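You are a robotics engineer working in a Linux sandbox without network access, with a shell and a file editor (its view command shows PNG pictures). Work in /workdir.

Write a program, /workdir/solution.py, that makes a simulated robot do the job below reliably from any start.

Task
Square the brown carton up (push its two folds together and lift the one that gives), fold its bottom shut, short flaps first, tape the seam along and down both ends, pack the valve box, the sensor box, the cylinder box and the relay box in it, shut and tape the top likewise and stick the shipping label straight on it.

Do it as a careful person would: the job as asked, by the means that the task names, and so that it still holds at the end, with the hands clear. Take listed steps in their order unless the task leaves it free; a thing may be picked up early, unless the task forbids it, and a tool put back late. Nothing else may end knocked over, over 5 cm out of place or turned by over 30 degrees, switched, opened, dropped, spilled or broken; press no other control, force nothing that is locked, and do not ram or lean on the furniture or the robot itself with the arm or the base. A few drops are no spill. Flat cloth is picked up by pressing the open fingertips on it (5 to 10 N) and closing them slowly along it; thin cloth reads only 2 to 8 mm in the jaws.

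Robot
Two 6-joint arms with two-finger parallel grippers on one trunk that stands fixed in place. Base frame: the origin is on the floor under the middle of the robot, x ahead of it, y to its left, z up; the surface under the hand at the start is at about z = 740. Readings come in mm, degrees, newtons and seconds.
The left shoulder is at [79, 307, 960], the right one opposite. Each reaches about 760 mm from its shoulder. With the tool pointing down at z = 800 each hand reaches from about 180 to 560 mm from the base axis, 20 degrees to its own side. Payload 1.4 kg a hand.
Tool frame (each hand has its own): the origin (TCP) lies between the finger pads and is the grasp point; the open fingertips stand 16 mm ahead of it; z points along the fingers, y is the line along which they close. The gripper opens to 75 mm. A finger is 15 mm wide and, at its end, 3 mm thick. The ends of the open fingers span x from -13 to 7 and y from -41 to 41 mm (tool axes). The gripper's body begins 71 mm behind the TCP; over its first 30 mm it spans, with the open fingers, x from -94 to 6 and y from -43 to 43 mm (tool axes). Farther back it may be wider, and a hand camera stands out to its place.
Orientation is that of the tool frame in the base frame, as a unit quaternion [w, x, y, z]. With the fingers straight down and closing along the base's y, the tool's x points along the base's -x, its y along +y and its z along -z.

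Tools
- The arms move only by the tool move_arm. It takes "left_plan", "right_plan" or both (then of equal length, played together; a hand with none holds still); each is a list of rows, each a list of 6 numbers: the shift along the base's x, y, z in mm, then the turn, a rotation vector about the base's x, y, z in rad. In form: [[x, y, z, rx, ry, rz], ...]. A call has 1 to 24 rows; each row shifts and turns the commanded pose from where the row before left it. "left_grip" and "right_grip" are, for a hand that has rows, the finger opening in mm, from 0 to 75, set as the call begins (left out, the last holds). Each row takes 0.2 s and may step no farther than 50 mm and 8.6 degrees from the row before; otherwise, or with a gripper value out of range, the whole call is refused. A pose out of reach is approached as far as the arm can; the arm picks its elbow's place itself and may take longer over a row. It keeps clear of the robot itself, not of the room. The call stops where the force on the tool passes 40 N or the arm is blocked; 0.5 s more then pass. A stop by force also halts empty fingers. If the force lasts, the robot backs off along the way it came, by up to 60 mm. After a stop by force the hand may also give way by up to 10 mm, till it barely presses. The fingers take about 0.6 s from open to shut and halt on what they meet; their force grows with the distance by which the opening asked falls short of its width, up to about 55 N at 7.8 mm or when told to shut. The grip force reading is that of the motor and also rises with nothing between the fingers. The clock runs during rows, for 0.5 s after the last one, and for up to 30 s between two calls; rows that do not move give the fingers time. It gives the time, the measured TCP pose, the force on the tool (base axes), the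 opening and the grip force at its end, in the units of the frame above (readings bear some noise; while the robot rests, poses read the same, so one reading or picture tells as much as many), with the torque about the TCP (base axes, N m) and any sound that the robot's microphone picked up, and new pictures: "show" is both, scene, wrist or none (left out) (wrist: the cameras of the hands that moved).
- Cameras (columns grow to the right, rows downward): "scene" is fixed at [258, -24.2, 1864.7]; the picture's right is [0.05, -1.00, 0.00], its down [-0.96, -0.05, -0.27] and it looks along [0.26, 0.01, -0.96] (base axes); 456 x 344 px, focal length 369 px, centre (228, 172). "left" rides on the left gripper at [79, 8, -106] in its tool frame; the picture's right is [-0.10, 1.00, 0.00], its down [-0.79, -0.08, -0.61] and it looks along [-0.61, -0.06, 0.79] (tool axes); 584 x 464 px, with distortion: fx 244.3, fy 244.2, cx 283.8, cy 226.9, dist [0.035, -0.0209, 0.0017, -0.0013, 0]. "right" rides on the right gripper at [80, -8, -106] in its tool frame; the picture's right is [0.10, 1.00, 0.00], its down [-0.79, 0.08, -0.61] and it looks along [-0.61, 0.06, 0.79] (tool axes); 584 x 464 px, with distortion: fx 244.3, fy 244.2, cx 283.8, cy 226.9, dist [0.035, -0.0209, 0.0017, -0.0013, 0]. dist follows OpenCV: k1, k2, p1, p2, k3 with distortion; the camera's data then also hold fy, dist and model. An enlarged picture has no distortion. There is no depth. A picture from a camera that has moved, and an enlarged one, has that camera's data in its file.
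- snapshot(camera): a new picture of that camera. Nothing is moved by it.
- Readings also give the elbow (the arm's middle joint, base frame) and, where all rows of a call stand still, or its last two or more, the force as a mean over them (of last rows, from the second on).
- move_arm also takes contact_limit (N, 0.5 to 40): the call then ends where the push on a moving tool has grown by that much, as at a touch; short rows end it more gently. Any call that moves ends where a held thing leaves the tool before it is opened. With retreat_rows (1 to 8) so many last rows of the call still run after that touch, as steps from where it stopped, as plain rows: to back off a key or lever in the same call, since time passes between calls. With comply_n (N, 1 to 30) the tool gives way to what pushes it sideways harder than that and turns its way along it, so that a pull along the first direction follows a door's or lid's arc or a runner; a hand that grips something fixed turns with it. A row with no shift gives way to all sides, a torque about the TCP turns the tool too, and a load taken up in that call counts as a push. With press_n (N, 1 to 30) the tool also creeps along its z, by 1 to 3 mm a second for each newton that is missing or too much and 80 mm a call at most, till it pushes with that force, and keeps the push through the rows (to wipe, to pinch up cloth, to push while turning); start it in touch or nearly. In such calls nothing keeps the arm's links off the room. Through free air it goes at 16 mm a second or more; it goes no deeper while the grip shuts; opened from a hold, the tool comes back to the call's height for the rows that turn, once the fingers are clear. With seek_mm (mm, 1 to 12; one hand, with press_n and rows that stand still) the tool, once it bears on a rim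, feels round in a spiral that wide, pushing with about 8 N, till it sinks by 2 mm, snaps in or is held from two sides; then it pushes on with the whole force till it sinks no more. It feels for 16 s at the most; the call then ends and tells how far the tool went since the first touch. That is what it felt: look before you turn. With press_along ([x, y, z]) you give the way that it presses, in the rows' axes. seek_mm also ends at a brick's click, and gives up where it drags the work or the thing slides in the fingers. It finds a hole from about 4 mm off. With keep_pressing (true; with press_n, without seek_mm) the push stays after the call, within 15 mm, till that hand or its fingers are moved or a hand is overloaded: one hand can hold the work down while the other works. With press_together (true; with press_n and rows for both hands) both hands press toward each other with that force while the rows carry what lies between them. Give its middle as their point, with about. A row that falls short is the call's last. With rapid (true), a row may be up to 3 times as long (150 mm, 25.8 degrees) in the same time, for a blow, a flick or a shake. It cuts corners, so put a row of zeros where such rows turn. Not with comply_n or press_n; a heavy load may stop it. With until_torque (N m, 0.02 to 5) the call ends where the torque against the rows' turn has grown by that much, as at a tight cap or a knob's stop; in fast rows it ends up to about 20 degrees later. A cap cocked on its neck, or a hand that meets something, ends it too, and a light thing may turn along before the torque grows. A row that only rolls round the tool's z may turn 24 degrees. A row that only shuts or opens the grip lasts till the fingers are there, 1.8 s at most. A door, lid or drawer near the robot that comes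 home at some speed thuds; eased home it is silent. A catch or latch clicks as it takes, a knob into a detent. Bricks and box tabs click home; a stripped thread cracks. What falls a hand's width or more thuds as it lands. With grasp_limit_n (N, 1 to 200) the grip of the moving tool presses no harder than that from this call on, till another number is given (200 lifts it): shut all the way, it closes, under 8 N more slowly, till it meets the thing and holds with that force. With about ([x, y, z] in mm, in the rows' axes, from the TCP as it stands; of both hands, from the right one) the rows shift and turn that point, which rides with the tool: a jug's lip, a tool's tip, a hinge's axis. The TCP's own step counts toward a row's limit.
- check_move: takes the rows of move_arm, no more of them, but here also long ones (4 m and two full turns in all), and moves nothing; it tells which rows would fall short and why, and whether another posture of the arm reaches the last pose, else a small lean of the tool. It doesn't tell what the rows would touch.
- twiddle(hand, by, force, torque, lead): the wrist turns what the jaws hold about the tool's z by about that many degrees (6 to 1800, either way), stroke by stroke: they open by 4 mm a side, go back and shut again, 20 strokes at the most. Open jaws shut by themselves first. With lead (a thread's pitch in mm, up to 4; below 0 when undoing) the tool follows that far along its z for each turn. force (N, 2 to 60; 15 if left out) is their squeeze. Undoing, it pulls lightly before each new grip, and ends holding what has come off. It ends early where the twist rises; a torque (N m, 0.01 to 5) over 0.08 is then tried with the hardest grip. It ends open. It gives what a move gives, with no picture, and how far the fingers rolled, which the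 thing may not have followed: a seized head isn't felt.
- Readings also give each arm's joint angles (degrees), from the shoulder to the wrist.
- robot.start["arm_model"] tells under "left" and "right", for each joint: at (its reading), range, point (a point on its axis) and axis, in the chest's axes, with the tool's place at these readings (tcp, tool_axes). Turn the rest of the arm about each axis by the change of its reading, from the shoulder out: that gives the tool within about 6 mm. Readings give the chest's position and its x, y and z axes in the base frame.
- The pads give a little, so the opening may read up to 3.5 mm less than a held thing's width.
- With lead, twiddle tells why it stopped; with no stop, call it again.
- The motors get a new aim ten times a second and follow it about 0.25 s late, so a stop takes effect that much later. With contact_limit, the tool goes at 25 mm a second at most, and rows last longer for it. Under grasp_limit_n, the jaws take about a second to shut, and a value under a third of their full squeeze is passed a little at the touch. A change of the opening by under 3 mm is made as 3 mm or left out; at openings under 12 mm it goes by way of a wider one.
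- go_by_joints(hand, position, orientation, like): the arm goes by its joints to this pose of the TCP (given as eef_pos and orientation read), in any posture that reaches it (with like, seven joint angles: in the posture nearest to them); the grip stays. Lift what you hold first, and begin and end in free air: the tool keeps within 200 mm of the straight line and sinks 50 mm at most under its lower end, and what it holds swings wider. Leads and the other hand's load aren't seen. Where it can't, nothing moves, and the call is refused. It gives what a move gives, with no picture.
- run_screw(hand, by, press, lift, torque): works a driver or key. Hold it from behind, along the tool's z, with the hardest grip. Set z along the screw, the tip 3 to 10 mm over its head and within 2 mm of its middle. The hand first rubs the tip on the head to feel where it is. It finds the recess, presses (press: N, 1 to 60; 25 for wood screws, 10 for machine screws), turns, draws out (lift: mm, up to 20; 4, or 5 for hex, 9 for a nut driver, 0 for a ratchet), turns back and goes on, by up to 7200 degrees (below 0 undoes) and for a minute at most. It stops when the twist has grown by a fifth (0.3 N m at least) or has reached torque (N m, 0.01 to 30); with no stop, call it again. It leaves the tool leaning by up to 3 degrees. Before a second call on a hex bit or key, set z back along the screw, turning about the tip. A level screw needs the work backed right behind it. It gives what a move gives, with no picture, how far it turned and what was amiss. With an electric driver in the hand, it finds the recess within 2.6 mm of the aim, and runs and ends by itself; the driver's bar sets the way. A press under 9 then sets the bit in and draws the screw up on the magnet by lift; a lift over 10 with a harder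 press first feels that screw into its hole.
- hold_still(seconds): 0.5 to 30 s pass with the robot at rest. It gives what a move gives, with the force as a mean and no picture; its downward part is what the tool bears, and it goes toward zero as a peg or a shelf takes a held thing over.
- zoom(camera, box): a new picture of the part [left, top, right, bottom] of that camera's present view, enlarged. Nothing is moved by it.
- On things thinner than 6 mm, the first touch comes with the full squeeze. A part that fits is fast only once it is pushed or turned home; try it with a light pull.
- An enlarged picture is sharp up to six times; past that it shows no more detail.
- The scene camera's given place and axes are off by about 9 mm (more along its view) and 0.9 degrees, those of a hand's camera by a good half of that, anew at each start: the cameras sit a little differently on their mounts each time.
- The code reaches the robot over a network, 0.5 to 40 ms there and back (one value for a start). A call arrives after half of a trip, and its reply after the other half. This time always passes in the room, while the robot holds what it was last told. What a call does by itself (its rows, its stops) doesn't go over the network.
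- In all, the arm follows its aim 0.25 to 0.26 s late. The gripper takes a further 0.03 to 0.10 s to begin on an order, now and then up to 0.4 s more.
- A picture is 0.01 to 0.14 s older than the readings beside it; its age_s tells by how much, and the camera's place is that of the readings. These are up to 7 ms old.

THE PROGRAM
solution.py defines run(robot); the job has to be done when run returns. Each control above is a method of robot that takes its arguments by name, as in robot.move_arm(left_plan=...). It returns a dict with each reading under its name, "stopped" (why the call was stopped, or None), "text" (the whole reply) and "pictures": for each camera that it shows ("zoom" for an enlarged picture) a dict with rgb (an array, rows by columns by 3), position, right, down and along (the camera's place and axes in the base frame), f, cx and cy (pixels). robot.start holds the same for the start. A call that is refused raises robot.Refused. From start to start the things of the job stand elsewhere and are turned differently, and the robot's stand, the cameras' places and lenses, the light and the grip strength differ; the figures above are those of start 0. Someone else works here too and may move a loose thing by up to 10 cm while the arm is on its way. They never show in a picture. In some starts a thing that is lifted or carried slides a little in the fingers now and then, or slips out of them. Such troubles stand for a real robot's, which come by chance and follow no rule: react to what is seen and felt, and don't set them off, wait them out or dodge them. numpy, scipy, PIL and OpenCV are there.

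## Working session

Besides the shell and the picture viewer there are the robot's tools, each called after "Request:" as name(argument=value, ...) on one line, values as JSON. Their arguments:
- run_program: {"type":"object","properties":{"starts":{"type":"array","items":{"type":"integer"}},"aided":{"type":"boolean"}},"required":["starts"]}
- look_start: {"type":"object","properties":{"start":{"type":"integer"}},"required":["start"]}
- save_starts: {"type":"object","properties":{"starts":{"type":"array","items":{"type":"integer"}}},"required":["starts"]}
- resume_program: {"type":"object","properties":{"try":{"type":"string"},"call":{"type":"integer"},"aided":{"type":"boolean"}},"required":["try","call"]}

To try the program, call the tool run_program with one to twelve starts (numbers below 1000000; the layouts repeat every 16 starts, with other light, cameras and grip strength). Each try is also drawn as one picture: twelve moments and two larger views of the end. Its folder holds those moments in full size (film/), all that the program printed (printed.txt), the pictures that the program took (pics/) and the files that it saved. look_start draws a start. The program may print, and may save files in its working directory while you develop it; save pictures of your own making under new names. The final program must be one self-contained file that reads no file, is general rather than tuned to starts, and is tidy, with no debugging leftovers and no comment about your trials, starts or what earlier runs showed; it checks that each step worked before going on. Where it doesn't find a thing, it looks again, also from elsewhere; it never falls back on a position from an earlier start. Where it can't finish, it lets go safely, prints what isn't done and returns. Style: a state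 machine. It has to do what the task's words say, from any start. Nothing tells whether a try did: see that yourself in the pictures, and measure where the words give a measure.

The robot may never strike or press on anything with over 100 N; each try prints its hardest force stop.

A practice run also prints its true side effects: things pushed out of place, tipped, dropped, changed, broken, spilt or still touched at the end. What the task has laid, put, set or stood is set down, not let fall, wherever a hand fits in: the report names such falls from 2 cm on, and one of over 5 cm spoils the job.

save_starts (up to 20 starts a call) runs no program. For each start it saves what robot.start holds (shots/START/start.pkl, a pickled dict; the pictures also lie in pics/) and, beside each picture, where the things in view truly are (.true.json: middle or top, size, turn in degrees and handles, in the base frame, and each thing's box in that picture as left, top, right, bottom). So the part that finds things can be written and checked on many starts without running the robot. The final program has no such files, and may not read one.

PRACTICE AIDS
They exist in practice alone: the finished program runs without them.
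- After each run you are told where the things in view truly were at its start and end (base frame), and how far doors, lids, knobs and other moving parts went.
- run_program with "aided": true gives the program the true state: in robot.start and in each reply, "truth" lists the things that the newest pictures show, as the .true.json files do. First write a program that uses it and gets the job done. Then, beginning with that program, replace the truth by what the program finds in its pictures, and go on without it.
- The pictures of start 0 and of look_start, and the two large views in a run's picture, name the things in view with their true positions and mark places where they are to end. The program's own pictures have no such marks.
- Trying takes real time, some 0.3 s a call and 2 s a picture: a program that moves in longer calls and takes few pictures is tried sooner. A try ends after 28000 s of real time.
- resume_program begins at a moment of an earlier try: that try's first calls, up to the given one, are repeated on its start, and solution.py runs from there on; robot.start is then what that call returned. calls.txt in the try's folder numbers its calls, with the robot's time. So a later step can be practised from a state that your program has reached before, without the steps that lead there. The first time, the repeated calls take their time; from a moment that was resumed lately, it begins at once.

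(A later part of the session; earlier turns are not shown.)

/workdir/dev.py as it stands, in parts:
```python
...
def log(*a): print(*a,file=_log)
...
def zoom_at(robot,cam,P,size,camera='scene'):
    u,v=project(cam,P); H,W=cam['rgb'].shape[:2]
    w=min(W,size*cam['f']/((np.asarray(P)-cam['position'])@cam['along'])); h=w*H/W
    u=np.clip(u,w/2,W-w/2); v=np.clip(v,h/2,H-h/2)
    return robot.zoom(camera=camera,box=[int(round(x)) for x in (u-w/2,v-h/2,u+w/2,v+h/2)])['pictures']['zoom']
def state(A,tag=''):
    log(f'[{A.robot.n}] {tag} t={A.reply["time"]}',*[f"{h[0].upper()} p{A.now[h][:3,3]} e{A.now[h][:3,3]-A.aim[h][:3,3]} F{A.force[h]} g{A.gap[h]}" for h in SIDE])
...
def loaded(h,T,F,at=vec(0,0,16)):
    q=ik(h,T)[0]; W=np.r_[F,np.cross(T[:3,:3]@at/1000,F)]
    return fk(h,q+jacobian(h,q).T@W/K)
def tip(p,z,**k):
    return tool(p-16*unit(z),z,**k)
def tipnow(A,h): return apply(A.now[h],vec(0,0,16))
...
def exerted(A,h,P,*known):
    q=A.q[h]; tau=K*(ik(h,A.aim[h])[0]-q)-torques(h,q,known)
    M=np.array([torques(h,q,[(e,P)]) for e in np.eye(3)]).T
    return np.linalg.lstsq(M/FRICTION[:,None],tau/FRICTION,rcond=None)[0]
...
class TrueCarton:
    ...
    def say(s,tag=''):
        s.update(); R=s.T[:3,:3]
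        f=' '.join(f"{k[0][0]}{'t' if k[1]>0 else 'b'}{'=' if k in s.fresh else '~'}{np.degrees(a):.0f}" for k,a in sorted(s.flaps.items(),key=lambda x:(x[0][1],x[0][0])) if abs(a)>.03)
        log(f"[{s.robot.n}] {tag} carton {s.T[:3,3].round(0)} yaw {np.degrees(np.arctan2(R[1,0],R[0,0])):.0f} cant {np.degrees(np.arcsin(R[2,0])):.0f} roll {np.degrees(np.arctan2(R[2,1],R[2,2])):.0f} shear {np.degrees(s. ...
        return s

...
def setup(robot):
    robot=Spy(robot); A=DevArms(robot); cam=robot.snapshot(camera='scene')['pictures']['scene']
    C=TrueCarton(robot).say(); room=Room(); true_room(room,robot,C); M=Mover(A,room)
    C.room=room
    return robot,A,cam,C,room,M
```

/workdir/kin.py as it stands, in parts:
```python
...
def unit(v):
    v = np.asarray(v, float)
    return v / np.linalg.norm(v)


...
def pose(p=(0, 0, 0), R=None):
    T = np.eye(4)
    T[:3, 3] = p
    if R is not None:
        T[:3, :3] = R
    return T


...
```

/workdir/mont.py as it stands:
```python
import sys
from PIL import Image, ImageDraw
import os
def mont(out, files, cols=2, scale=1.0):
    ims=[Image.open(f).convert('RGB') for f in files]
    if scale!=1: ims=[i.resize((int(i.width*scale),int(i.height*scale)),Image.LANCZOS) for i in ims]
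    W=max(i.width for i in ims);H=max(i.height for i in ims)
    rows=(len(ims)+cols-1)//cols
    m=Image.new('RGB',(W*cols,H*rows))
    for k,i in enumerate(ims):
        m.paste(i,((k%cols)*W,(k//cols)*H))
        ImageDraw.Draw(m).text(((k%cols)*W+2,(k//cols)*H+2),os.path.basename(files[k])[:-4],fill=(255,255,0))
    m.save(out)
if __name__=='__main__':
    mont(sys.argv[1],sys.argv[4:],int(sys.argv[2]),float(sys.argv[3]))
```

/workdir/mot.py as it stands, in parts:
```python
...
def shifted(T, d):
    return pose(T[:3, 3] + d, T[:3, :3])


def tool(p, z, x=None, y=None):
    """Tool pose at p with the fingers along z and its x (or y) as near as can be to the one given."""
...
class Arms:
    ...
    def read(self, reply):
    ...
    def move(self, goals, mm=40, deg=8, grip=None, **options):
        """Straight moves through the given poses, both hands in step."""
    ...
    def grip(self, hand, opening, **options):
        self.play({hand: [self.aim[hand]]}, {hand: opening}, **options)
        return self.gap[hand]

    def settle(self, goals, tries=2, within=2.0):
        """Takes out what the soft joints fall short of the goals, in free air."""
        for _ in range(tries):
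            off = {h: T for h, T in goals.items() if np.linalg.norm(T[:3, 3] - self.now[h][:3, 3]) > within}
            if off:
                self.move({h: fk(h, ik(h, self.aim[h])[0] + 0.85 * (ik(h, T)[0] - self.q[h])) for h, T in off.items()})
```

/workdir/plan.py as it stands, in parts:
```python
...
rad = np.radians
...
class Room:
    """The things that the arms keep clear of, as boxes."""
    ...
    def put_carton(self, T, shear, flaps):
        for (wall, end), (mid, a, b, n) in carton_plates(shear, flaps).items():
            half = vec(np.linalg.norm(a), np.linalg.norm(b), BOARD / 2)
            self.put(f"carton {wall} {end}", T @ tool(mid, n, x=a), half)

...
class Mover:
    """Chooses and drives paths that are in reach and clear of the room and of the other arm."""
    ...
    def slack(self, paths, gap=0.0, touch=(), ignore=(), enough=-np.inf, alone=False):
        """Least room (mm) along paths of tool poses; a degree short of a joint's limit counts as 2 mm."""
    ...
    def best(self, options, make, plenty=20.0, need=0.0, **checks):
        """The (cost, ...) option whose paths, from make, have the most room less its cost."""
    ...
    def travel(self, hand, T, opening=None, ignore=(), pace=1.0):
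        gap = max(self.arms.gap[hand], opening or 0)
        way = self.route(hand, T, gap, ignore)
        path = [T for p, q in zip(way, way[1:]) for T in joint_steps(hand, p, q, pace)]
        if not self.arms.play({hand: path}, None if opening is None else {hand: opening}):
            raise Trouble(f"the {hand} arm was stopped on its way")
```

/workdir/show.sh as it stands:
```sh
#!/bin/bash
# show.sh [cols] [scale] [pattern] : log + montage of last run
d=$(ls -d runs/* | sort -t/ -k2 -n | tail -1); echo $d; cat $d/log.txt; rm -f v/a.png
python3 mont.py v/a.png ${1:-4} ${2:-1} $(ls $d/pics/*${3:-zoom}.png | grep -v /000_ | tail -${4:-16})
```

```bash
cd /workdir; ./show.sh 3 1
```

```text
runs/031_start5
resumed 0.9999999999999432 /workdir/runs/030_start5/aims.pkl
[1]  carton [429. -99. 866.] yaw 120 cant -0 roll -180 shear 87 lb=89 rb=96
[2] 90 slack 20 carton [428. -99. 866.] yaw 120 cant -0 roll -180 shear 87 lb=91 rb=95
    F [ 0.1  0.9 -4. ] [-0.  -0.7 -1.6]
[3] 60 slack 40 carton [ 429. -100.  866.] yaw 120 cant 0 roll -180 shear 87 lb=63 rb=58
    F [-0.4  1.3  1.4] [-0.3  0.1  0.8]
[4] 30 slack 41 carton [ 429. -100.  866.] yaw 120 cant 0 roll -180 shear 86 lb=48 rb=51
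    F [-0.2  0.6  1.7] [-0.2 -0.1  0.9]
[5] 5 slack 23 carton [ 429. -100.  866.] yaw 120 cant 0 roll -180 shear 86 lb=48 rb=51
    F [-0.3  0.6  1.8] [0.  0.  0.7]
[6] released after 90 carton [ 429. -100.  866.] yaw 120 cant 0 roll -180 shear 86 lb=48 rb=51
[8] 60 slack 40 carton [427. -97. 866.] yaw 120 cant -0 roll -180 shear 86 bb=-2 fb=-2 lb=57 rb=58
    F [ 1.4 -1.5 -2.5] [-0.3  1.8 -1.3]
[9] 90 slack 22 carton [428. -96. 866.] yaw 120 cant 0 roll -180 shear 88 lb=94 rb=96
    F [ 0.8 -1.3 -5.5] [ 0.   0.6 -2.9]
[10] 105 slack 14 carton [428. -97. 866.] yaw 120 cant 0 roll 180 shear 88 lb=114 rb=112
    F [-0.2  0.6 -5.3] [ 1.2  0.1 -4.7]
[11] 120 slack 12 carton [428. -97. 866.] yaw 120 cant 0 roll 180 shear 88 lb=129 rb=130
    F [-0.6  1.8 -4.6] [ 1.4 -0.8 -4. ]
[12] 130 slack 14 carton [428. -96. 866.] yaw 120 cant 0 roll 180 shear 88 lb=139 rb=135
    F [-1.   2.3 -4.1] [ 2.  -1.1 -4.6]
[14] 90 slack 22 carton [428. -97. 866.] yaw 120 cant 0 roll 180 shear 87 lb=101 rb=97
    F [-1.   1.4  2.6] [-0.4 -1.5  2.2]
[15] 60 slack 40 carton [428. -97. 866.] yaw 120 cant -0 roll -180 shear 87 lb=87 rb=73
    F [-0.4  0.7  2.1] [-0.1  0.1  0.7]
[16] 30 slack 41 carton [428. -97. 866.] yaw 120 cant -0 roll -180 shear 87 lb=87 rb=73
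    F [-0.5  1.   2.2] [-0.5 -0.2  0.9]
[17] released after 130 carton [428. -97. 866.] yaw 120 cant -0 roll -180 shear 87 lb=87 rb=73
[19]  carton [428. -97. 866.] yaw 120 cant -0 roll -180 shear 87 lb=87 rb=73
```

```bash
cd /workdir; tail -3 runs/031_start5/calls.txt; cat > t.py <<'EOF'
from dev import *
c=vec(428,-97,866); d=rz(rad(120))[:,0]; n=np.cross(UP,d); top=c[2]+50.7
room=Room(); T=pose(c,rz(rad(120))@rx(np.pi))
class FA: pass
M=Mover(FA(),room)
def P(side,f,s,r=55):
    f=rad(f); return vec(*c[:2],top+r*np.cos(f)+5*np.sin(f))+side*n*(77-r*np.sin(f)+5*np.cos(f))+s*d
for h,side,s in (('left',-1,30),('right',1,-30),('left',1,30),('right',-1,-30)):
    res=[]
    for a in (-.9,-.6,-.3,0,.3,.6,.9,1.2):
      for b in (0,.3,.6,.9):
        for roll in range(0,360,30):
            z=unit(-UP-SIDE[h]*a*d-side*b*n); x=rz(rad(roll))@d
            sl=1e9
            for f in (-20,0,45,90):
                room.put_carton(T,np.pi/2,{('left',-1):1.4,('right',-1):1.4,('front',-1):rad(max(f,0)),('back',-1):rad(max(f,0))})
                sl=min(sl,M.slack({h:[tip(P(side,f,s),z,x=x)]},touch=('carton',),alone=True))
            res.append((round(sl),a,b,roll))
    print(h,side,sorted(res)[::-1][:12])
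EOF
python3 t.py
```

```text
72 94.8 s hold_still
73 94.9 s zoom
74 105.4 s hold_still
left -1 [(23, 1.2, 0.6, 0), (23, 0.9, 0.3, 60), (22, 1.2, 0.3, 30), (21, 0.9, 0.3, 0), (21, 0.9, 0, 30), (19, 1.2, 0.6, 30), (19, 0.9, 0.3, 30), (18, 1.2, 0.3, 60), (18, 1.2, 0.3, 0), (18, 0.9, 0.3, 330), (18, 0.9, 0.3, 90), (18, 0.6, 0, 330)]
right 1 [(37, 0, 0.9, 90), (37, 0, 0.6, 150), (37, 0, 0.6, 120), (37, 0, 0.6, 90), (37, 0, 0.6, 60), (36, -0.3, 0.9, 90), (35, 0.3, 0.6, 150), (35, 0, 0.9, 120), (35, -0.3, 0.6, 30), (34, 0.3, 0.9, 90), (34, 0.3, 0.3, 180), (34, 0, 0.6, 180)]
left 1 [(33, 0.6, 0.3, 330), (30, 0.6, 0.9, 60), (30, 0.6, 0.6, 30), (30, 0.6, 0.6, 0), (30, 0.6, 0.3, 300), (30, 0.6, 0.3, 0), (29, 0.3, 0.6, 90), (29, 0.3, 0.3, 270), (28, 0.9, 0.6, 0), (28, 0.6, 0.9, 90), (28, 0.6, 0, 330), (28, 0.3, 0, 270)]
right -1 [(-67, -0.3, 0, 210), (-69, -0.6, 0, 330), (-69, -0.6, 0, 210), (-72, 0.3, 0, 300), (-72, 0, 0, 210), (-72, -0.3, 0, 330), (-74, -0.9, 0, 330), (-74, -0.9, 0, 210), (-77, 0.3, 0, 210), (-77, 0, 0, 330), (-77, -0.9, 0, 240), (-79, 0.6, 0, 300)]
```

```bash
cd /workdir; cat > solution.py <<'EOF'
import sys; sys.path.insert(0,'/workdir')
from dev import *
def run(robot):
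    robot,A,cam,C,room,M=setup(robot)
    def shot(): zoom_at(robot,cam,vec(420,-90,900),480)
    c=C.T[:3,3].copy(); d=unit(C.T[:3,0]*vec(1,1,0)); n=np.cross(UP,d); top=c[2]+50.7
    def P(side,f,s,r=50):
        f=rad(f); return vec(*c[:2],top+r*np.cos(f)+5*np.sin(f))+side*n*(77-r*np.sin(f)+5*np.cos(f))+s*d
    L=lambda f: tip(P(-1,f,15),-UP-.9*d+.35*n,x=d)
    R=lambda f: tip(P(1,f,-15),-UP+.3*d-.8*n,x=rz(rad(110))@d)
    def go(f,F):
        g={'left':[L(f)],'right':[R(f)]}; a=rad(f)
        sl=M.slack(g,touch=('carton',))
        A.move({'left':loaded('left',L(f),-F*(-np.cos(a)*n+np.sin(a)*UP)),'right':loaded('right',R(f),-F*(np.cos(a)*n+np.sin(a)*UP))},mm=8); C.say(f'{f} slack {sl:.0f}')
        log('    F',exerted(A,'left',tipnow(A,'left')),exerted(A,'right',tipnow(A,'right')))
    M.travel('left',L(-30)); M.travel('right',R(-30)); A.settle({'left':L(-30),'right':R(-30)},1); C.say('ready')
    for f,F in ((-5,0),(10,2),(25,4),(45,5),(65,5),(80,6),(90,7)): go(f,F)
    shot()
    for f,F in ((60,0),(30,0)): go(f,F)
    shot()
    for f,F in ((70,4),(90,7),(100,9),(110,10)): go(f,F)
    shot()
    for f,F in ((80,0),(50,0),(30,0)): go(f,F)
    shot()
EOF
```

```text
(no output)
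```

Request:
resume_program(try="031_start5", call=72, aided=true)

```text
start 5: the program ran to its end; ended at 125 s after 24 calls; force stops 0; side effects: pk carton is still touched; pk carton back bottom is still touched; pk carton front bottom is still touched; picture: runs/032_start5/film.png
truly, at the start (base frame, mm): brown carton middle [420.0, -105.0, 742.0], turned -90.0 degrees; valve box middle [462.0, 112.0, 758.0], turned 30.0 degrees; brown carton inside top [375.0, -105.0, 818.0], turned -90.0 degrees; sensor box middle [295.0, 196.0, 754.0], turned 174.0 degrees; cylinder box middle [303.0, 260.0, 756.0], turned 0.0 degrees; relay box middle [389.0, 335.0, 757.0], turned -121.0 degrees; shipping label middle [565.0, 110.0, 815.0], turned -90.0 degrees; brown carton left bottom flap middle [335.0, -70.0, 748.0], turned to 0.0 degrees (shut 90.0, open 0.0); brown carton front bottom flap middle [331.0, -105.0, 742.0], turned to 0.0 degrees (shut 90.0, open 0.0); brown carton left wall middle [420.0, -70.0, 748.0], turned to 2.0 degrees (shut 90.0, open 0.0); brown carton back bottom flap middle [331.0, -255.0, 751.0], turned to 0.0 degrees (shut 90.0, open 0.0); brown carton left top flap middle [505.0, -70.0, 748.0], turned to 0.0 degrees (shut 90.0, open 0.0); brown carton front top flap middle [509.0, -105.0, 742.0], turned to 0.0 degrees (shut 90.0, open 0.0); brown carton back wall middle [420.0, -255.0, 751.0], turned to 178.0 degrees (shut 90.0, open 0.0); label feeder middle [596.0, 110.0, 777.0], turned -90.0 degrees; brown carton back top flap middle [509.0, -255.0, 751.0], turned to 0.0 degrees (shut 90.0, open 0.0)
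truly, at the end (base frame, mm): brown carton middle [385.0, -159.0, 901.0], turned -42.0 degrees; valve box middle [468.0, 103.0, 758.0], turned 42.0 degrees; brown carton inside top [438.0, -99.0, 939.0], turned -42.0 degrees; sensor box middle [295.0, 196.0, 754.0], turned 174.0 degrees; cylinder box middle [303.0, 260.0, 756.0], turned 0.0 degrees; relay box middle [389.0, 335.0, 757.0], turned -121.0 degrees; shipping label middle [565.0, 110.0, 815.0], turned -90.0 degrees; brown carton back bottom flap middle [492.0, -44.0, 977.0], turned to 4.9 degrees (shut 90.0, open 0.0); brown carton front bottom flap middle [391.0, -150.0, 989.0], turned to 5.9 degrees (shut 90.0, open 0.0); brown carton back wall middle [490.0, -48.0, 888.0], turned to 91.2 degrees (shut 90.0, open 0.0); brown carton left bottom flap middle [384.0, -50.0, 950.0], turned to 74.6 degrees (shut 90.0, open 0.0); brown carton right bottom flap middle [497.0, -149.0, 954.0], turned to 72.7 degrees (shut 90.0, open 0.0); brown carton front top flap middle [381.0, -166.0, 812.0], turned to -1.4 degrees (shut 90.0, open 0.0); brown carton left wall middle [355.0, -28.0, 893.0], turned to 88.8 degrees (shut 90.0, open 0.0); brown carton right wall middle [521.0, -178.0, 896.0], turned to 88.8 degrees (shut 90.0, open 0.0); brown carton back top flap middle [486.0, -54.0, 800.0], turned to 1.0 degrees (shut 90.0, open 0.0)
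truly, parts that move: brown carton left bottom flap turns from 90 (shut) to 0 (open) degrees: 0 at the start, 0 to 138.8 on the way, 74.6 at the end; brown carton front bottom flap turns from 90 (shut) to 0 (open) degrees: 0 at the start, -1.9 to 11.1 on the way, 5.9 at the end; brown carton left wall turns from 90 (shut) to 0 (open) degrees: 2 at the start, 2 to 89.9 on the way, 88.8 at the end; brown carton back bottom flap turns from 90 (shut) to 0 (open) degrees: 0 at the start, -2.1 to 9.8 on the way, 4.9 at the end; brown carton left top flap turns from 90 (shut) to 0 (open) degrees: 0 at the start, 0 to 1 on the way, 1 at the end; brown carton front top flap turns from 90 (shut) to 0 (open) degrees: 0 at the start, -10.6 to 1.4 on the way, -1.4 at the end; brown carton back wall turns from 90 (shut) to 0 (open) degrees: 178 at the start, 90 to 178 on the way, 91.2 at the end; brown carton back top flap turns from 90 (shut) to 0 (open) degrees: 0 at the start, 0 to 13.5 on the way, 1 at the end
```

```bash
cd /workdir; ./show.sh 4 1
```

```text
runs/032_start5
resumed 0.7999999999999936 /workdir/runs/031_start5/aims.pkl
[1]  carton [428. -97. 866.] yaw 120 cant -0 roll 180 shear 87 lb=87 rb=73
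[4] ready carton [428. -97. 866.] yaw 120 cant -0 roll 180 shear 87 lb=87 rb=73
[5] -5 slack 16 carton [428. -97. 866.] yaw 120 cant 0 roll 180 shear 87 lb=87 rb=73
    F [0.4 0.5 1.1] [ 0.3  0.4 -0.5]
[6] 10 slack 18 carton [ 430. -102.  866.] yaw 126 cant -0 roll -180 shear 88 bb=2 fb=4 lb=78 rb=73
    F [-1.9 -0.6  0.4] [ 1.7  1.6 -0.2]
[7] 25 slack 16 carton [ 433. -103.  866.] yaw 127 cant -0 roll -180 shear 89 bb=6 fb=10 lb=79 rb=73
    F [-4.  -2.8 -1.6] [ 3.7  3.4 -1.6]
[8] 45 slack 4 carton [ 437. -101.  866.] yaw 128 cant 0 roll -180 shear 89 bb=7 fb=11 lb=79 rb=73 bt=4 ft=-3
    F [-5.8 -4.5 -3.6] [  8.    6.6 -10.1]
[9] 65 slack -14 carton [ 441. -101.  866.] yaw 130 cant 0 roll -180 shear 90 bb=9 fb=10 lb=76 rb=73 bt=4
    F [-5.3 -5.6 -5.9] [ 7.4  6.5 -9.9]
[10] 80 slack -11 carton [ 442. -100.  866.] yaw 130 cant 0 roll -180 shear 90 bb=9 fb=10 lb=76 rb=73 bt=5
    F [ -3.7  -6.9 -10.1] [  9.4   8.8 -17.6]
[11] 90 slack -11 carton [446. -98. 866.] yaw 130 cant -0 roll -180 shear 90 bb=10 fb=10 lb=74 rb=73 bt=8 ft=-4
    F [ -2.6  -7.8 -13.1] [  9.6   9.1 -21. ]
[13] 60 slack -9 carton [445. -96. 867.] yaw 133 cant -0 roll -180 shear 90 bb=8 fb=10 lb=74 rb=74 bt=2
    F [-4.3 -5.1 -1.2] [2.6 3.5 0.5]
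[14] 30 slack 11 carton [ 440. -104.  880.] yaw 135 cant -2 roll -179 shear 89 bb=5 fb=6 lb=74 rb=73
    F [-3.2 -2.2  1. ] [1.1 2.4 1.6]
[16] 70 slack -14 carton [ 442. -100.  866.] yaw 138 cant -0 roll -180 shear 90 bb=5 fb=10 lb=74 rb=73 bt=3 ft=-2
    F [-4.7 -6.  -3.9] [ 6.8  7.1 -9.6]
[17] 90 slack -10 carton [448. -94. 866.] yaw 139 cant 0 roll -180 shear 90 bb=8 fb=10 lb=74 rb=73 bt=9 ft=-6
    F [ -2.9  -8.7 -10.5] [  6.9   7.5 -16.4]
[18] 100 slack -8 carton [450. -92. 865.] yaw 139 cant -0 roll -180 shear 90 bb=9 fb=10 lb=75 rb=73 bt=11 ft=-9
    F [ -0.6  -9.6 -14.7] [  5.6   6.9 -18.7]
[19] 110 slack -13 carton [452. -90. 865.] yaw 139 cant -0 roll -180 shear 90 bb=9 fb=10 lb=75 rb=73 bt=14 ft=-11
    F [  1.8  -9.9 -17.2] [  4.6   6.4 -20.6]
[21] 80 slack -5 carton [449. -94. 869.] yaw 140 cant -0 roll -178 shear 90 bb=8 fb=10 lb=75 rb=73 bt=5
    F [-5.3 -6.8 -2.2] [ 3.9  5.3 -2.6]
[22] 50 slack -4 carton [440. -98. 878.] yaw 140 cant 0 roll -177 shear 89 bb=5 fb=8 lb=75 rb=73
    F [-4.1 -4.6  0.8] [1.2 3.  3.6]
[23] 30 slack 5 carton [ 438. -103.  895.] yaw 138 cant -1 roll -175 shear 89 bb=5 fb=6 lb=75 rb=73
    F [-3.3 -2.6  0.9] [0.8 2.8 2.5]
```

View /workdir/v/a.png

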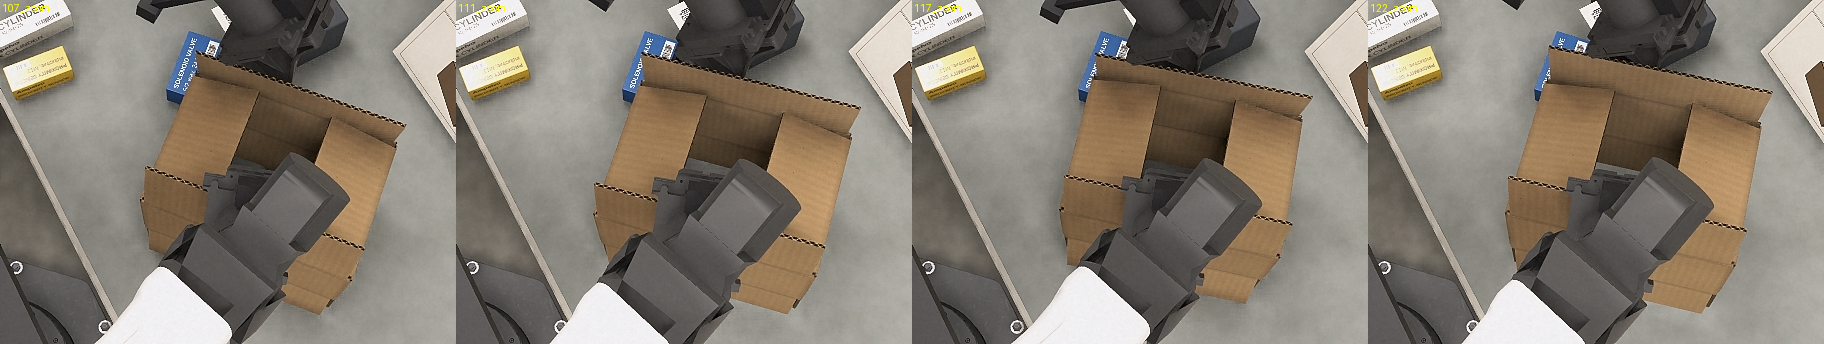

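```bash
cd /workdir
cat > solution.py <<'EOF'
import sys; sys.path.insert(0,'/workdir')
from dev import *
def run(robot):
    robot,A,cam,C,room,M=setup(robot)
    def shot(): zoom_at(robot,cam,vec(420,-90,900),480)
    M.travel('left',tool(vec(330,250,1050),vec(.5,-.3,-1),x=vec(-1,0,0)))
    for e in (-1,1):
        c=C.T[:3,3].copy(); d=unit(C.T[:3,0]*vec(1,1,0)); n=np.cross(UP,d); top=c[2]+47
        def W(s,h,t,o): return tip(vec(*c[:2],top+h)+e*s*d+o*n,-UP-t*n,x=n)
        o=M.best([(abs(t)*10,t,o) for t in (-.1,0,.1,.2,.3) for o in (-10,0,10,20,30,40)],lambda t,o:{'right':[W(90,35,t,o),W(90,-35,t,o)]},need=-20,gap=55,ignore=('carton left','carton right')); log(M.note)
        M.travel('right',W(90,35,*o),55); A.settle({'right':W(90,35,*o)},1)
        A.move({'right':shifted(A.aim['right'],-72*UP)},mm=12); C.say('down'); state(A)
        A.move({'right':shifted(A.aim['right'],e*18*d)},mm=6,grip={'right':12}); C.say('12'); state(A)
        A.grip('right',4); C.say('4'); state(A); shot()
        A.move({'right':shifted(A.aim['right'],-e*10*d+75*UP)},mm=12,grip={'right':40}); C.say('free'); state(A); shot()
EOF
```

```text
(no output)
```

Request:
resume_program(try="031_start5", call=72, aided=true)

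```text
start 5: the program ran to its end; ended at 114 s after 17 calls; force stops 0; side effects: none; picture: runs/033_start5/film.png
truly, at the start (base frame, mm): brown carton middle [420.0, -105.0, 742.0], turned -90.0 degrees; valve box middle [462.0, 112.0, 758.0], turned 30.0 degrees; brown carton inside top [375.0, -105.0, 818.0], turned -90.0 degrees; sensor box middle [295.0, 196.0, 754.0], turned 174.0 degrees; cylinder box middle [303.0, 260.0, 756.0], turned 0.0 degrees; relay box middle [389.0, 335.0, 757.0], turned -121.0 degrees; shipping label middle [565.0, 110.0, 815.0], turned -90.0 degrees; brown carton left bottom flap middle [335.0, -70.0, 748.0], turned to 0.0 degrees (shut 90.0, open 0.0); brown carton front bottom flap middle [331.0, -105.0, 742.0], turned to 0.0 degrees (shut 90.0, open 0.0); brown carton left wall middle [420.0, -70.0, 748.0], turned to 2.0 degrees (shut 90.0, open 0.0); brown carton back bottom flap middle [331.0, -255.0, 751.0], turned to 0.0 degrees (shut 90.0, open 0.0); brown carton left top flap middle [505.0, -70.0, 748.0], turned to 0.0 degrees (shut 90.0, open 0.0); brown carton front top flap middle [509.0, -105.0, 742.0], turned to 0.0 degrees (shut 90.0, open 0.0); brown carton back wall middle [420.0, -255.0, 751.0], turned to 178.0 degrees (shut 90.0, open 0.0); label feeder middle [596.0, 110.0, 777.0], turned -90.0 degrees; brown carton back top flap middle [509.0, -255.0, 751.0], turned to 0.0 degrees (shut 90.0, open 0.0)
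truly, at the end (base frame, mm): brown carton middle [341.0, -147.0, 866.0], turned -50.0 degrees; valve box middle [468.0, 103.0, 758.0], turned 42.0 degrees; brown carton inside top [400.0, -98.0, 911.0], turned -50.0 degrees; sensor box middle [295.0, 196.0, 754.0], turned 174.0 degrees; cylinder box middle [303.0, 260.0, 756.0], turned 0.0 degrees; relay box middle [389.0, 335.0, 757.0], turned -121.0 degrees; shipping label middle [565.0, 110.0, 815.0], turned -90.0 degrees; brown carton left bottom flap middle [353.0, -44.0, 924.0], turned to 74.3 degrees (shut 90.0, open 0.0); brown carton front bottom flap middle [340.0, -148.0, 955.0], turned to -1.4 degrees (shut 90.0, open 0.0); brown carton left wall middle [331.0, -15.0, 866.0], turned to 87.4 degrees (shut 90.0, open 0.0); brown carton back bottom flap middle [464.0, -53.0, 955.0], turned to -1.4 degrees (shut 90.0, open 0.0); brown carton right bottom flap middle [451.0, -156.0, 911.0], turned to 92.7 degrees (shut 90.0, open 0.0); brown carton back wall middle [463.0, -54.0, 866.0], turned to 92.6 degrees (shut 90.0, open 0.0); brown carton left top flap middle [331.0, -15.0, 782.0], turned to 1.0 degrees (shut 90.0, open 0.0); brown carton front top flap middle [342.0, -147.0, 778.0], turned to 1.2 degrees (shut 90.0, open 0.0); brown carton right wall middle [474.0, -186.0, 866.0], turned to 87.4 degrees (shut 90.0, open 0.0)
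truly, parts that move: brown carton left bottom flap turns from 90 (shut) to 0 (open) degrees: 0 at the start, 0 to 103.1 on the way, 74.3 at the end; brown carton front bottom flap turns from 90 (shut) to 0 (open) degrees: 0 at the start, -1.5 to 0 on the way, -1.4 at the end; brown carton left wall turns from 90 (shut) to 0 (open) degrees: 2 at the start, 2 to 87.4 on the way, 87.4 at the end; brown carton back bottom flap turns from 90 (shut) to 0 (open) degrees: 0 at the start, -1.5 to 0 on the way, -1.4 at the end; brown carton left top flap turns from 90 (shut) to 0 (open) degrees: 0 at the start, 0 to 1 on the way, 1 at the end; brown carton front top flap turns from 90 (shut) to 0 (open) degrees: 0 at the start, 0 to 1.2 on the way, 1.2 at the end; brown carton back wall turns from 90 (shut) to 0 (open) degrees: 178 at the start, 92.6 to 178 on the way, 92.6 at the end; brown carton back top flap turns from 90 (shut) to 0 (open) degrees: 0 at the start, 0 to 1.7 on the way, 0.6 at the end
```

```bash
cd /workdir; ./show.sh 4 1
```

```text
runs/033_start5
resumed 0.7999999999999936 /workdir/runs/031_start5/aims.pkl
[1]  carton [428. -97. 866.] yaw 120 cant -0 roll -180 shear 87 lb=87 rb=73
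([0.1, 40], 14)
[4] down carton [428. -97. 866.] yaw 120 cant 0 roll 180 shear 87 lb=74 rb=124
[4]  t=100.9 L p[ 329.2  251.4 1044.5] e[-0.8  1.4 -5.5] F[ 1.  -0.5 -2. ] g0.0 R p[ 436.  -195.3  901.6] e[-1.3  0.1  9.3] F[2.  0.9 4.6] g54.6
[5] 12 carton [411. -96. 870.] yaw 128 cant 2 roll -180 shear 87 lb=74 rb=162
[5]  t=102.5 L p[ 329.2  251.4 1044.6] e[-0.8  1.4 -5.4] F[ 0.8 -0.8 -2. ] g0.0 R p[ 441.8 -205.6  900.1] e[-4.6  5.3  7.8] F[-1.1  1.5  2.1] g13.1
[6] 4 carton [410. -94. 868.] yaw 127 cant 1 roll 180 shear 87 lb=74 rb=172
[6]  t=103.4 L p[ 329.2  251.5 1044.7] e[-0.8  1.5 -5.3] F[ 0.  -0.9 -2. ] g0.0 R p[ 441.9 -205.9  899.9] e[-4.5  5.   7.6] F[-3.8 -0.1  1.6] g6.6
[8] free carton [ 411. -106.  866.] yaw 131 cant -0 roll -180 shear 87 lb=74 rb=118
[8]  t=105.4 L p[ 329.2  251.5 1044.8] e[-0.8  1.5 -5.2] F[ 0.8 -1.  -1.5] g0.0 R p[ 440.3 -201.6  965.4] e[-1.1  0.7 -1.9] F[ 1.6 -0.6 -0.1] g39.7
([0, 40], 18)
[12] down carton [399. -94. 878.] yaw 131 cant -7 roll -180 shear 87 lb=103 rb=93
[12]  t=109.8 L p[ 329.5  251.6 1044.8] e[-0.5  1.6 -5.2] F[ 0.4 -0.7 -0.9] g0.0 R p[309.7 -53.3 924.1] e[-11.4   9.5  36.9] F[ 4.   3.9 19.3] g54.7
[13] 12 carton [403. -99. 873.] yaw 131 cant -4 roll -180 shear 87 lb=100 rb=93
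[13]  t=110.9 L p[ 329.5  251.6 1044.9] e[-0.5  1.6 -5.1] F[ 1.  -1.2 -0.9] g0.0 R p[298.4 -42.9 927.4] e[-10.8   6.4  40.2] F[ 1.2  0.  18.9] g12.2
[14] 4 carton [ 404. -100.  872.] yaw 131 cant -3 roll -180 shear 87 lb=101 rb=93
[14]  t=111.8 L p[ 329.5  251.6 1044.9] e[-0.5  1.6 -5.1] F[ 0.7 -0.4 -0.5] g0.0 R p[297.9 -42.8 927.8] e[-11.3   6.5  40.6] F[ 0.7  0.  18.6] g4.8
[16] free carton [ 402. -101.  866.] yaw 130 cant 0 roll 180 shear 87 lb=74 rb=93
[16]  t=113.8 L p[ 329.5  251.6 1045. ] e[-0.5  1.6 -5. ] F[ 0.8  0.4 -0.9] g0.0 R p[311.4 -54.1 964.2] e[-4.4  2.7  2. ] F[-6.4 -5.3 -4.8] g39.8
```

```bash
cd /workdir; tail -2 runs/033_start5/calls.txt; cat > solution.py <<'EOF'
import sys; sys.path.insert(0,'/workdir')
from dev import *
def run(robot):
    robot,A,cam,C,room,M=setup(robot)
    def shot(): zoom_at(robot,cam,vec(420,-90,900),480)
    for e in (1,):
        c=C.T[:3,3].copy(); d=unit(C.T[:3,0]*vec(1,1,0)); n=np.cross(UP,d); top=c[2]+47
        def W(s,h,t,o): return tip(vec(*c[:2],top+h)+e*s*d+o*n,-UP-t*n,x=n)
        o=(0,32)
        M.travel('right',W(100,35,*o),66); A.settle({'right':W(100,35,*o)},1)
        A.move({'right':shifted(A.aim['right'],-72*UP)},mm=12); C.say('down'); state(A)
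        A.move({'right':shifted(A.aim['right'],e*8*d)},mm=6,grip={'right':4}); C.say('4'); state(A)
        G=pose(vec(440,-90,868),rz(rad(122))@rx(np.pi))@inv(C.T)@A.now['right']
        A.move({'right':G},mm=8,deg=3); C.say('dragged')
        A.move({'right':shifted(A.aim['right'],-e*6*d+75*UP)},mm=12,grip={'right':40}); C.say('free'); state(A); shot()
    c=C.T[:3,3].copy(); d=unit(C.T[:3,0]*vec(1,1,0)); n=np.cross(UP,d); top=c[2]+50.7
    def P(side,f,s,r=50):
        f=rad(f); return vec(*c[:2],top+r*np.cos(f)+5*np.sin(f))+side*n*(77-r*np.sin(f)+5*np.cos(f))+s*d
    L=lambda f: tip(P(-1,f,5),-UP-.9*d+.35*n,x=d)
    R=lambda f: tip(P(1,f,5),-UP+.3*d-.8*n,x=rz(rad(110))@d)
    def go(f,F):
        g={'left':[L(f)],'right':[R(f)]}; a=rad(f)
        sl=M.slack(g,touch=('carton',))
        A.move({'left':loaded('left',L(f),-F*(-np.cos(a)*n+np.sin(a)*UP)),'right':loaded('right',R(f),-F*(np.cos(a)*n+np.sin(a)*UP))},mm=8); C.say(f'{f} slack {sl:.0f}')
        log('    F',exerted(A,'left',tipnow(A,'left')),exerted(A,'right',tipnow(A,'right')))
    M.travel('right',R(-30),0); M.travel('left',L(-30));  A.settle({'left':L(-30),'right':R(-30)},1); C.say('ready')
    for f,F in ((-5,0),(10,2),(25,4),(45,5),(65,5),(80,6),(90,7)): go(f,F)
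    shot()
    for f,F in ((60,0),(30,0)): go(f,F)
    shot()
    for f,F in ((70,4),(90,7),(100,9),(110,10)): go(f,F)
    shot()
    for f,F in ((80,0),(50,0),(30,0)): go(f,F)
    shot()
EOF
```

```text
88 113.8 s move_arm
89 113.8 s zoom
```

Request:
resume_program(try="033_start5", call=88, aided=true)

```text
start 5: the program crashed; ended at 120 s after 6 calls; force stops 0; side effects: pk carton left is still touched; pk carton left bottom is still touched; picture: runs/034_start5/film.png
truly, at the start (base frame, mm): brown carton middle [420.0, -105.0, 742.0], turned -90.0 degrees; valve box middle [462.0, 112.0, 758.0], turned 30.0 degrees; brown carton inside top [375.0, -105.0, 818.0], turned -90.0 degrees; sensor box middle [295.0, 196.0, 754.0], turned 174.0 degrees; cylinder box middle [303.0, 260.0, 756.0], turned 0.0 degrees; relay box middle [389.0, 335.0, 757.0], turned -121.0 degrees; shipping label middle [565.0, 110.0, 815.0], turned -90.0 degrees; brown carton left bottom flap middle [335.0, -70.0, 748.0], turned to 0.0 degrees (shut 90.0, open 0.0); brown carton front bottom flap middle [331.0, -105.0, 742.0], turned to 0.0 degrees (shut 90.0, open 0.0); brown carton left wall middle [420.0, -70.0, 748.0], turned to 2.0 degrees (shut 90.0, open 0.0); brown carton back bottom flap middle [331.0, -255.0, 751.0], turned to 0.0 degrees (shut 90.0, open 0.0); brown carton left top flap middle [505.0, -70.0, 748.0], turned to 0.0 degrees (shut 90.0, open 0.0); brown carton front top flap middle [509.0, -105.0, 742.0], turned to 0.0 degrees (shut 90.0, open 0.0); brown carton back wall middle [420.0, -255.0, 751.0], turned to 178.0 degrees (shut 90.0, open 0.0); label feeder middle [596.0, 110.0, 777.0], turned -90.0 degrees; brown carton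 back top flap middle [509.0, -255.0, 751.0], turned to 0.0 degrees (shut 90.0, open 0.0)
truly, at the end (base frame, mm): brown carton middle [375.0, -127.0, 868.0], turned -56.0 degrees; valve box middle [468.0, 103.0, 758.0], turned 42.0 degrees; brown carton inside top [439.0, -84.0, 912.0], turned -56.0 degrees; sensor box middle [295.0, 196.0, 754.0], turned 174.0 degrees; cylinder box middle [303.0, 260.0, 756.0], turned 0.0 degrees; relay box middle [389.0, 335.0, 757.0], turned -121.0 degrees; shipping label middle [565.0, 110.0, 815.0], turned -90.0 degrees; brown carton left bottom flap middle [381.0, 2.0, 878.0], turned to 172.0 degrees (shut 90.0, open 0.0); brown carton left wall middle [378.0, 7.0, 869.0], turned to 87.8 degrees (shut 90.0, open 0.0); brown carton left top flap middle [377.0, 7.0, 784.0], turned to 1.0 degrees (shut 90.0, open 0.0); brown carton front bottom flap middle [375.0, -128.0, 957.0], turned to -1.4 degrees (shut 90.0, open 0.0); brown carton back wall middle [505.0, -45.0, 868.0], turned to 92.2 degrees (shut 90.0, open 0.0); brown carton front top flap middle [375.0, -126.0, 779.0], turned to -0.0 degrees (shut 90.0, open 0.0); brown carton back bottom flap middle [507.0, -45.0, 957.0], turned to -1.4 degrees (shut 90.0, open 0.0); brown carton right bottom flap middle [483.0, -147.0, 912.0], turned to 92.5 degrees (shut 90.0, open 0.0); brown carton back top flap middle [504.0, -45.0, 779.0], turned to 1.5 degrees (shut 90.0, open 0.0)
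truly, parts that move: brown carton left bottom flap turns from 90 (shut) to 0 (open) degrees: 0 at the start, 0 to 172 on the way, 172 at the end; brown carton front bottom flap turns from 90 (shut) to 0 (open) degrees: 0 at the start, -1.5 to 0 on the way, -1.4 at the end; brown carton left wall turns from 90 (shut) to 0 (open) degrees: 2 at the start, 2 to 88.5 on the way, 87.8 at the end; brown carton back bottom flap turns from 90 (shut) to 0 (open) degrees: 0 at the start, -1.5 to 0 on the way, -1.4 at the end; brown carton left top flap turns from 90 (shut) to 0 (open) degrees: 0 at the start, 0 to 1 on the way, 1 at the end; brown carton front top flap turns from 90 (shut) to 0 (open) degrees: 0 at the start, 0 to 1.2 on the way, -0 at the end; brown carton back wall turns from 90 (shut) to 0 (open) degrees: 178 at the start, 91.5 to 178 on the way, 92.2 at the end; brown carton back top flap turns from 90 (shut) to 0 (open) degrees: 0 at the start, 0 to 1.7 on the way, 1.5 at the end
Traceback (most recent call last):
  File "solution.py", line 15, in run
    A.move({'right':shifted(A.aim['right'],-e*6*d+75*UP)},mm=12,grip={'right':40}); C.say('free'); state(A); shot()
    ~~~~~~^^^^^^^^^^^^^^^^^^^^^^^^^^^^^^^^^^^^^^^^^^^^^^^^^^^^^^^^^^^^^^^^^^^^^^^^
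  File "/workdir/mot.py", line 89, in move
    return self.play(paths, grip, **options)
           ~~~~~~~~~^^^^^^^^^^^^^^^^^^^^^^^^
  File "/workdir/dev.py", line 72, in play
    if m<-0.02 and m<ik(h,s.aim[h])[1]-.02: raise ValueError(f'{h} cannot reach {T[:3,3]} z {T[:3,2]} q {np.degrees(q)}')
                                            ^^^^^^^^^^^^^^^^^^^^^^^^^^^^^^^^^^^^^^^^^^^^^^^^^^^^^^^^^^^^^^^^^^^^^^^^^^^^^
ValueError: right cannot reach [353.4 -12.1 966.8] z [ 0. -0. -1.] q [43.1 46.2 42.8 91.2 90.8 15.5]
```

```bash
cd /workdir; ./show.sh 3 1
```

```text
runs/034_start5
resumed 0.5000000000001137 /workdir/runs/033_start5/aims.pkl
[1]  carton [ 402. -101.  866.] yaw 130 cant 0 roll -180 shear 87 lb=74 rb=93
[4] down carton [ 402. -101.  866.] yaw 130 cant 0 roll 180 shear 87 lb=121 rb=93
[4]  t=117.0 L p[ 329.5  251.6 1045.4] e[-0.5  1.6 -4.6] F[ 0.1 -0.4 -2. ] g0.0 R p[313.6 -43.7 902.6] e[-1.7  0.  12.4] F[2.8 3.3 5.1] g65.8
[5] 4 carton [ 416. -102.  866.] yaw 134 cant 0 roll -180 shear 88 lb=172 rb=93
[5]  t=118.4 L p[ 329.5  251.6 1045.5] e[-0.5  1.6 -4.5] F[ 1.4 -0.2 -0.7] g0.0 R p[310.7 -41.5 900.8] e[ 0.6 -3.9 10.6] F[-2.2 -2.8  3.6] g6.4
[6] dragged carton [440. -86. 868.] yaw 124 cant 1 roll -180 shear 88 lb=172 rb=92ls: cannot access 'runs/034_start5/pics/*zoom.png': No such file or directory
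Traceback (most recent call last):
  File "/workdir/mont.py", line 15, in <module>
    mont(sys.argv[1],sys.argv[4:],int(sys.argv[2]),float(sys.argv[3]))
    ~~~~^^^^^^^^^^^^^^^^^^^^^^^^^^^^^^^^^^^^^^^^^^^^^^^^^^^^^^^^^^^^^^
  File "/workdir/mont.py", line 7, in mont
    W=max(i.width for i in ims);H=max(i.height for i in ims)
ValueError: max() iterable argument is empty
```

```bash
cd /workdir; python3 - <<'EOF'
s=open('solution.py').read()
a=s.index("    for e in (1,):"); b=s.index("    c=C.T[:3,3].copy(); d=unit(C.T[:3,0]*vec(1,1,0)); n=np.cross(UP,d); top=c[2]+50.7")
s=s[:a]+"""    d=C.T[:3,0]; T=shifted(A.aim['right'],-6*d+75*UP); T=pose(T[:3,3],rot(d,-.2)@T[:3,:3])
    A.move({'right':T},mm=12,grip={'right':40}); C.say('free'); state(A); shot()
"""+s[b:]
open('solution.py','w').write(s)
EOF
```

```text
(no output)
```

Request:
resume_program(try="034_start5", call=94, aided=true)

```text
start 5: the program ran to its end; ended at 153 s after 26 calls; force stops 0; side effects: pk carton is still touched; pk carton back bottom is still touched; pk carton front bottom is still touched; picture: runs/035_start5/film.png
truly, at the start (base frame, mm): brown carton middle [420.0, -105.0, 742.0], turned -90.0 degrees; valve box middle [462.0, 112.0, 758.0], turned 30.0 degrees; brown carton inside top [375.0, -105.0, 818.0], turned -90.0 degrees; sensor box middle [295.0, 196.0, 754.0], turned 174.0 degrees; cylinder box middle [303.0, 260.0, 756.0], turned 0.0 degrees; relay box middle [389.0, 335.0, 757.0], turned -121.0 degrees; shipping label middle [565.0, 110.0, 815.0], turned -90.0 degrees; brown carton left bottom flap middle [335.0, -70.0, 748.0], turned to 0.0 degrees (shut 90.0, open 0.0); brown carton front bottom flap middle [331.0, -105.0,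 742.0], turned to 0.0 degrees (shut 90.0, open 0.0); brown carton left wall middle [420.0, -70.0, 748.0], turned to 2.0 degrees (shut 90.0, open 0.0); brown carton back bottom flap middle [331.0, -255.0, 751.0], turned to 0.0 degrees (shut 90.0, open 0.0); brown carton left top flap middle [505.0, -70.0, 748.0], turned to 0.0 degrees (shut 90.0, open 0.0); brown carton front top flap middle [509.0, -105.0, 742.0], turned to 0.0 degrees (shut 90.0, open 0.0); brown carton back wall middle [420.0, -255.0, 751.0], turned to 178.0 degrees (shut 90.0, open 0.0); label feeder middle [596.0, 110.0, 777.0], turned -90.0 degrees; brown carton back top flap middle [509.0, -255.0, 751.0], turned to 0.0 degrees (shut 90.0, open 0.0)
truly, at the end (base frame, mm): brown carton middle [383.0, -129.0, 895.0], turned -48.0 degrees; valve box middle [468.0, 103.0, 758.0], turned 42.0 degrees; brown carton inside top [440.0, -77.0, 938.0], turned -48.0 degrees; sensor box middle [295.0, 196.0, 754.0], turned 174.0 degrees; cylinder box middle [303.0, 260.0, 756.0], turned 0.0 degrees; relay box middle [389.0, 335.0, 757.0], turned -121.0 degrees; shipping label middle [565.0, 110.0, 815.0], turned -90.0 degrees; brown carton back bottom flap middle [497.0, -33.0, 980.0], turned to 9.5 degrees (shut 90.0, open 0.0); brown carton front bottom flap middle [390.0, -122.0, 983.0], turned to 11.4 degrees (shut 90.0, open 0.0); brown carton back wall middle [501.0, -31.0, 891.0], turned to 92.6 degrees (shut 90.0, open 0.0); brown carton left bottom flap middle [391.0, -25.0, 934.0], turned to 98.9 degrees (shut 90.0, open 0.0); brown carton right bottom flap middle [493.0, -132.0, 939.0], turned to 92.5 degrees (shut 90.0, open 0.0); brown carton front top flap middle [381.0, -132.0, 806.0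], turned to -1.4 degrees (shut 90.0, open 0.0); brown carton left wall middle [366.0, 3.0, 893.0], turned to 87.4 degrees (shut 90.0, open 0.0); brown carton right wall middle [517.0, -162.0, 894.0], turned to 87.4 degrees (shut 90.0, open 0.0); brown carton back top flap middle [496.0, -35.0, 803.0], turned to 7.2 degrees (shut 90.0, open 0.0)
truly, parts that move: brown carton left bottom flap turns from 90 (shut) to 0 (open) degrees: 0 at the start, 0 to 172 on the way, 98.9 at the end; brown carton front bottom flap turns from 90 (shut) to 0 (open) degrees: 0 at the start, -1.4 to 18.7 on the way, 11.4 at the end; brown carton left wall turns from 90 (shut) to 0 (open) degrees: 2 at the start, 2 to 88.5 on the way, 87.4 at the end; brown carton back bottom flap turns from 90 (shut) to 0 (open) degrees: 0 at the start, -1.4 to 18.7 on the way, 9.5 at the end; brown carton left top flap turns from 90 (shut) to 0 (open) degrees: 0 at the start, 0 to 1 on the way, 1 at the end; brown carton front top flap turns from 90 (shut) to 0 (open) degrees: 0 at the start, -6.2 to 1.2 on the way, -1.4 at the end; brown carton back wall turns from 90 (shut) to 0 (open) degrees: 178 at the start, 91.5 to 178 on the way, 92.6 at the end; brown carton back top flap turns from 90 (shut) to 0 (open) degrees: 0 at the start, 0 to 18.8 on the way, 7.2 at the end
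```

```bash
cd /workdir; ./show.sh 3 1
```

```text
runs/035_start5
resumed 0.20000000000002238 /workdir/runs/034_start5/aims.pkl
[1]  carton [440. -86. 868.] yaw 124 cant 1 roll -180 shear 88 lb=172 rb=92
[2] free carton [440. -84. 866.] yaw 125 cant 0 roll -180 shear 87 lb=99 rb=92
[2]  t=122.2 L p[ 329.5  251.6 1045.6] e[-0.5  1.6 -4.4] F[ 1.6  0.  -1.1] g0.0 R p[350.6 -11.9 969.4] e[-2.9  1.2 -8. ] F[-3.5 -3.1 -4.4] g40.2
[6] ready carton [440. -84. 866.] yaw 125 cant -0 roll -180 shear 87 lb=99 rb=92
[7] -5 slack 17 carton [440. -84. 866.] yaw 125 cant -0 roll -180 shear 87 lb=99 rb=92
    F [0.1 0.7 0.9] [ 0.1  0.1 -0.6]
[8] 10 slack 19 carton [439. -85. 866.] yaw 125 cant 0 roll -180 shear 87 bb=3 fb=5 lb=99 rb=92
    F [-1.6 -0.8  0.5] [ 2.   1.7 -0.4]
[9] 25 slack 15 carton [439. -84. 866.] yaw 125 cant -0 roll -180 shear 87 bb=6 fb=10 lb=99 rb=92
    F [-4.3 -2.4 -1. ] [ 3.7  2.7 -0.7]
[10] 45 slack 1 carton [440. -84. 866.] yaw 125 cant -0 roll 180 shear 87 bb=10 fb=12 lb=99 rb=92 bt=2
    F [-5.  -4.5 -4. ] [ 5.6  4.4 -3.2]
[11] 65 slack -14 carton [441. -83. 866.] yaw 125 cant -0 roll -180 shear 87 bb=14 fb=15 lb=99 rb=92 bt=3
    F [-5.  -4.7 -5.8] [ 6.8  5.9 -7.8]
[12] 80 slack -16 carton [443. -82. 866.] yaw 125 cant -0 roll -180 shear 87 bb=17 fb=19 lb=99 rb=92 bt=4 ft=-2
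    F [-4.3 -5.  -7.8] [  7.4   6.8 -12.1]
[13] 90 slack -13 carton [445. -80. 866.] yaw 125 cant 0 roll -180 shear 87 bb=19 fb=18 lb=99 rb=92 bt=7 ft=-4
    F [-3.8 -5.2 -9. ] [  7.8   7.7 -16.8]
[15] 60 slack -4 carton [444. -76. 869.] yaw 130 cant 0 roll 180 shear 87 bb=13 fb=17 lb=99 rb=92
    F [-4.8 -4.4  0.8] [3.4 2.7 2.8]
[16] 30 slack 12 carton [443. -81. 893.] yaw 130 cant -0 roll -178 shear 87 bb=12 fb=12 lb=99 rb=92
    F [-3.6 -2.1  0.3] [1.3 1.8 2.5]
[18] 70 slack -15 carton [439. -81. 865.] yaw 135 cant -0 roll -179 shear 88 bb=9 fb=16 lb=99 rb=92 bt=14
    F [-4.3 -5.6 -3.9] [ 6.1  6.1 -6. ]
[19] 90 slack -13 carton [443. -77. 864.] yaw 135 cant -0 roll -179 shear 88 bb=13 fb=15 lb=99 rb=92 bt=18 ft=-5
    F [ -2.3  -8.  -10.1] [  7.5   8.3 -17. ]
[20] 100 slack -15 carton [445. -76. 864.] yaw 135 cant 0 roll -179 shear 88 bb=14 fb=14 lb=99 rb=92 bt=19 ft=-6
    F [ -0.3  -8.2 -13.7] [  7.4   8.6 -22.1]
[21] 110 slack -13 carton [445. -76. 864.] yaw 135 cant 0 roll -179 shear 88 bb=14 fb=13 lb=99 rb=92 bt=19 ft=-6
    F [  1.7  -8.  -15.9] [  7.5   9.4 -26.7]
[23] 80 slack -13 carton [445. -76. 865.] yaw 135 cant 0 roll -179 shear 87 bb=13 fb=14 lb=99 rb=92 bt=17 ft=-2
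    F [-5.4 -5.4 -1. ] [ 5.9  6.1 -4.9]
[24] 50 slack 2 carton [443. -78. 877.] yaw 134 cant -0 roll 180 shear 87 bb=10 fb=15 lb=99 rb=92 bt=7
    F [-5.3 -3.3  1.3] [2.5 2.6 3. ]
[25] 30 slack 4 carton [442. -80. 893.] yaw 132 cant -0 roll -179 shear 87 bb=10 fb=11 lb=99 rb=92 bt=7
    F [-4.  -1.9  0.9] [1.3 2.  2.9]
```

```bash
cd /workdir; cat > solution.py <<'EOF'
import sys; sys.path.insert(0,'/workdir')
from dev import *
def run(robot):
    robot,A,cam,C,room,M=setup(robot)
    def shot(): zoom_at(robot,cam,vec(420,-90,900),480)
    def frame():
        nonlocal c,d,n,top
        c=C.T[:3,3].copy(); d=unit(C.T[:3,0]*vec(1,1,0)); n=np.cross(UP,d); top=866+50.7
    c=d=n=top=None; frame()
    def P(side,f,s,r=62):
        return vec(*c[:2],top+r*np.cos(f)+5*np.sin(f))+side*n*(77-r*np.sin(f)+5*np.cos(f))+s*d
    L=lambda f: tip(P(-1,f,5),-UP-.9*d+.35*n,x=d)
    R=lambda f: tip(P(1,f,5),-UP+.3*d-.8*n,x=rz(rad(110))@d)
    def go(F):
        frame(); a=C.flaps['back',-1]; b=C.flaps['front',-1]
        A.move({'left':loaded('left',L(a),-F*(-np.cos(a)*n+np.sin(a)*UP)),'right':loaded('right',R(b),-F*(np.cos(b)*n+np.sin(b)*UP))},mm=8); C.say(f'{F}')
        B=np.array([d,n,UP]); o=vec(*c[:2],top)
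        log('    F',B@exerted(A,'left',tipnow(A,'left')),B@exerted(A,'right',tipnow(A,'right')),'tips',B@(tipnow(A,'left')-o),B@(tipnow(A,'right')-o))
    A.move({'left':L(-.3),'right':R(-.3)})
    for F in (0,2,4,5,6,7,8,9,10,11,12,12,12,12):
        go(F)
        if min(C.flaps['back',-1],C.flaps['front',-1])>rad(85): break
    shot()
EOF
```

```text
(no output)
```

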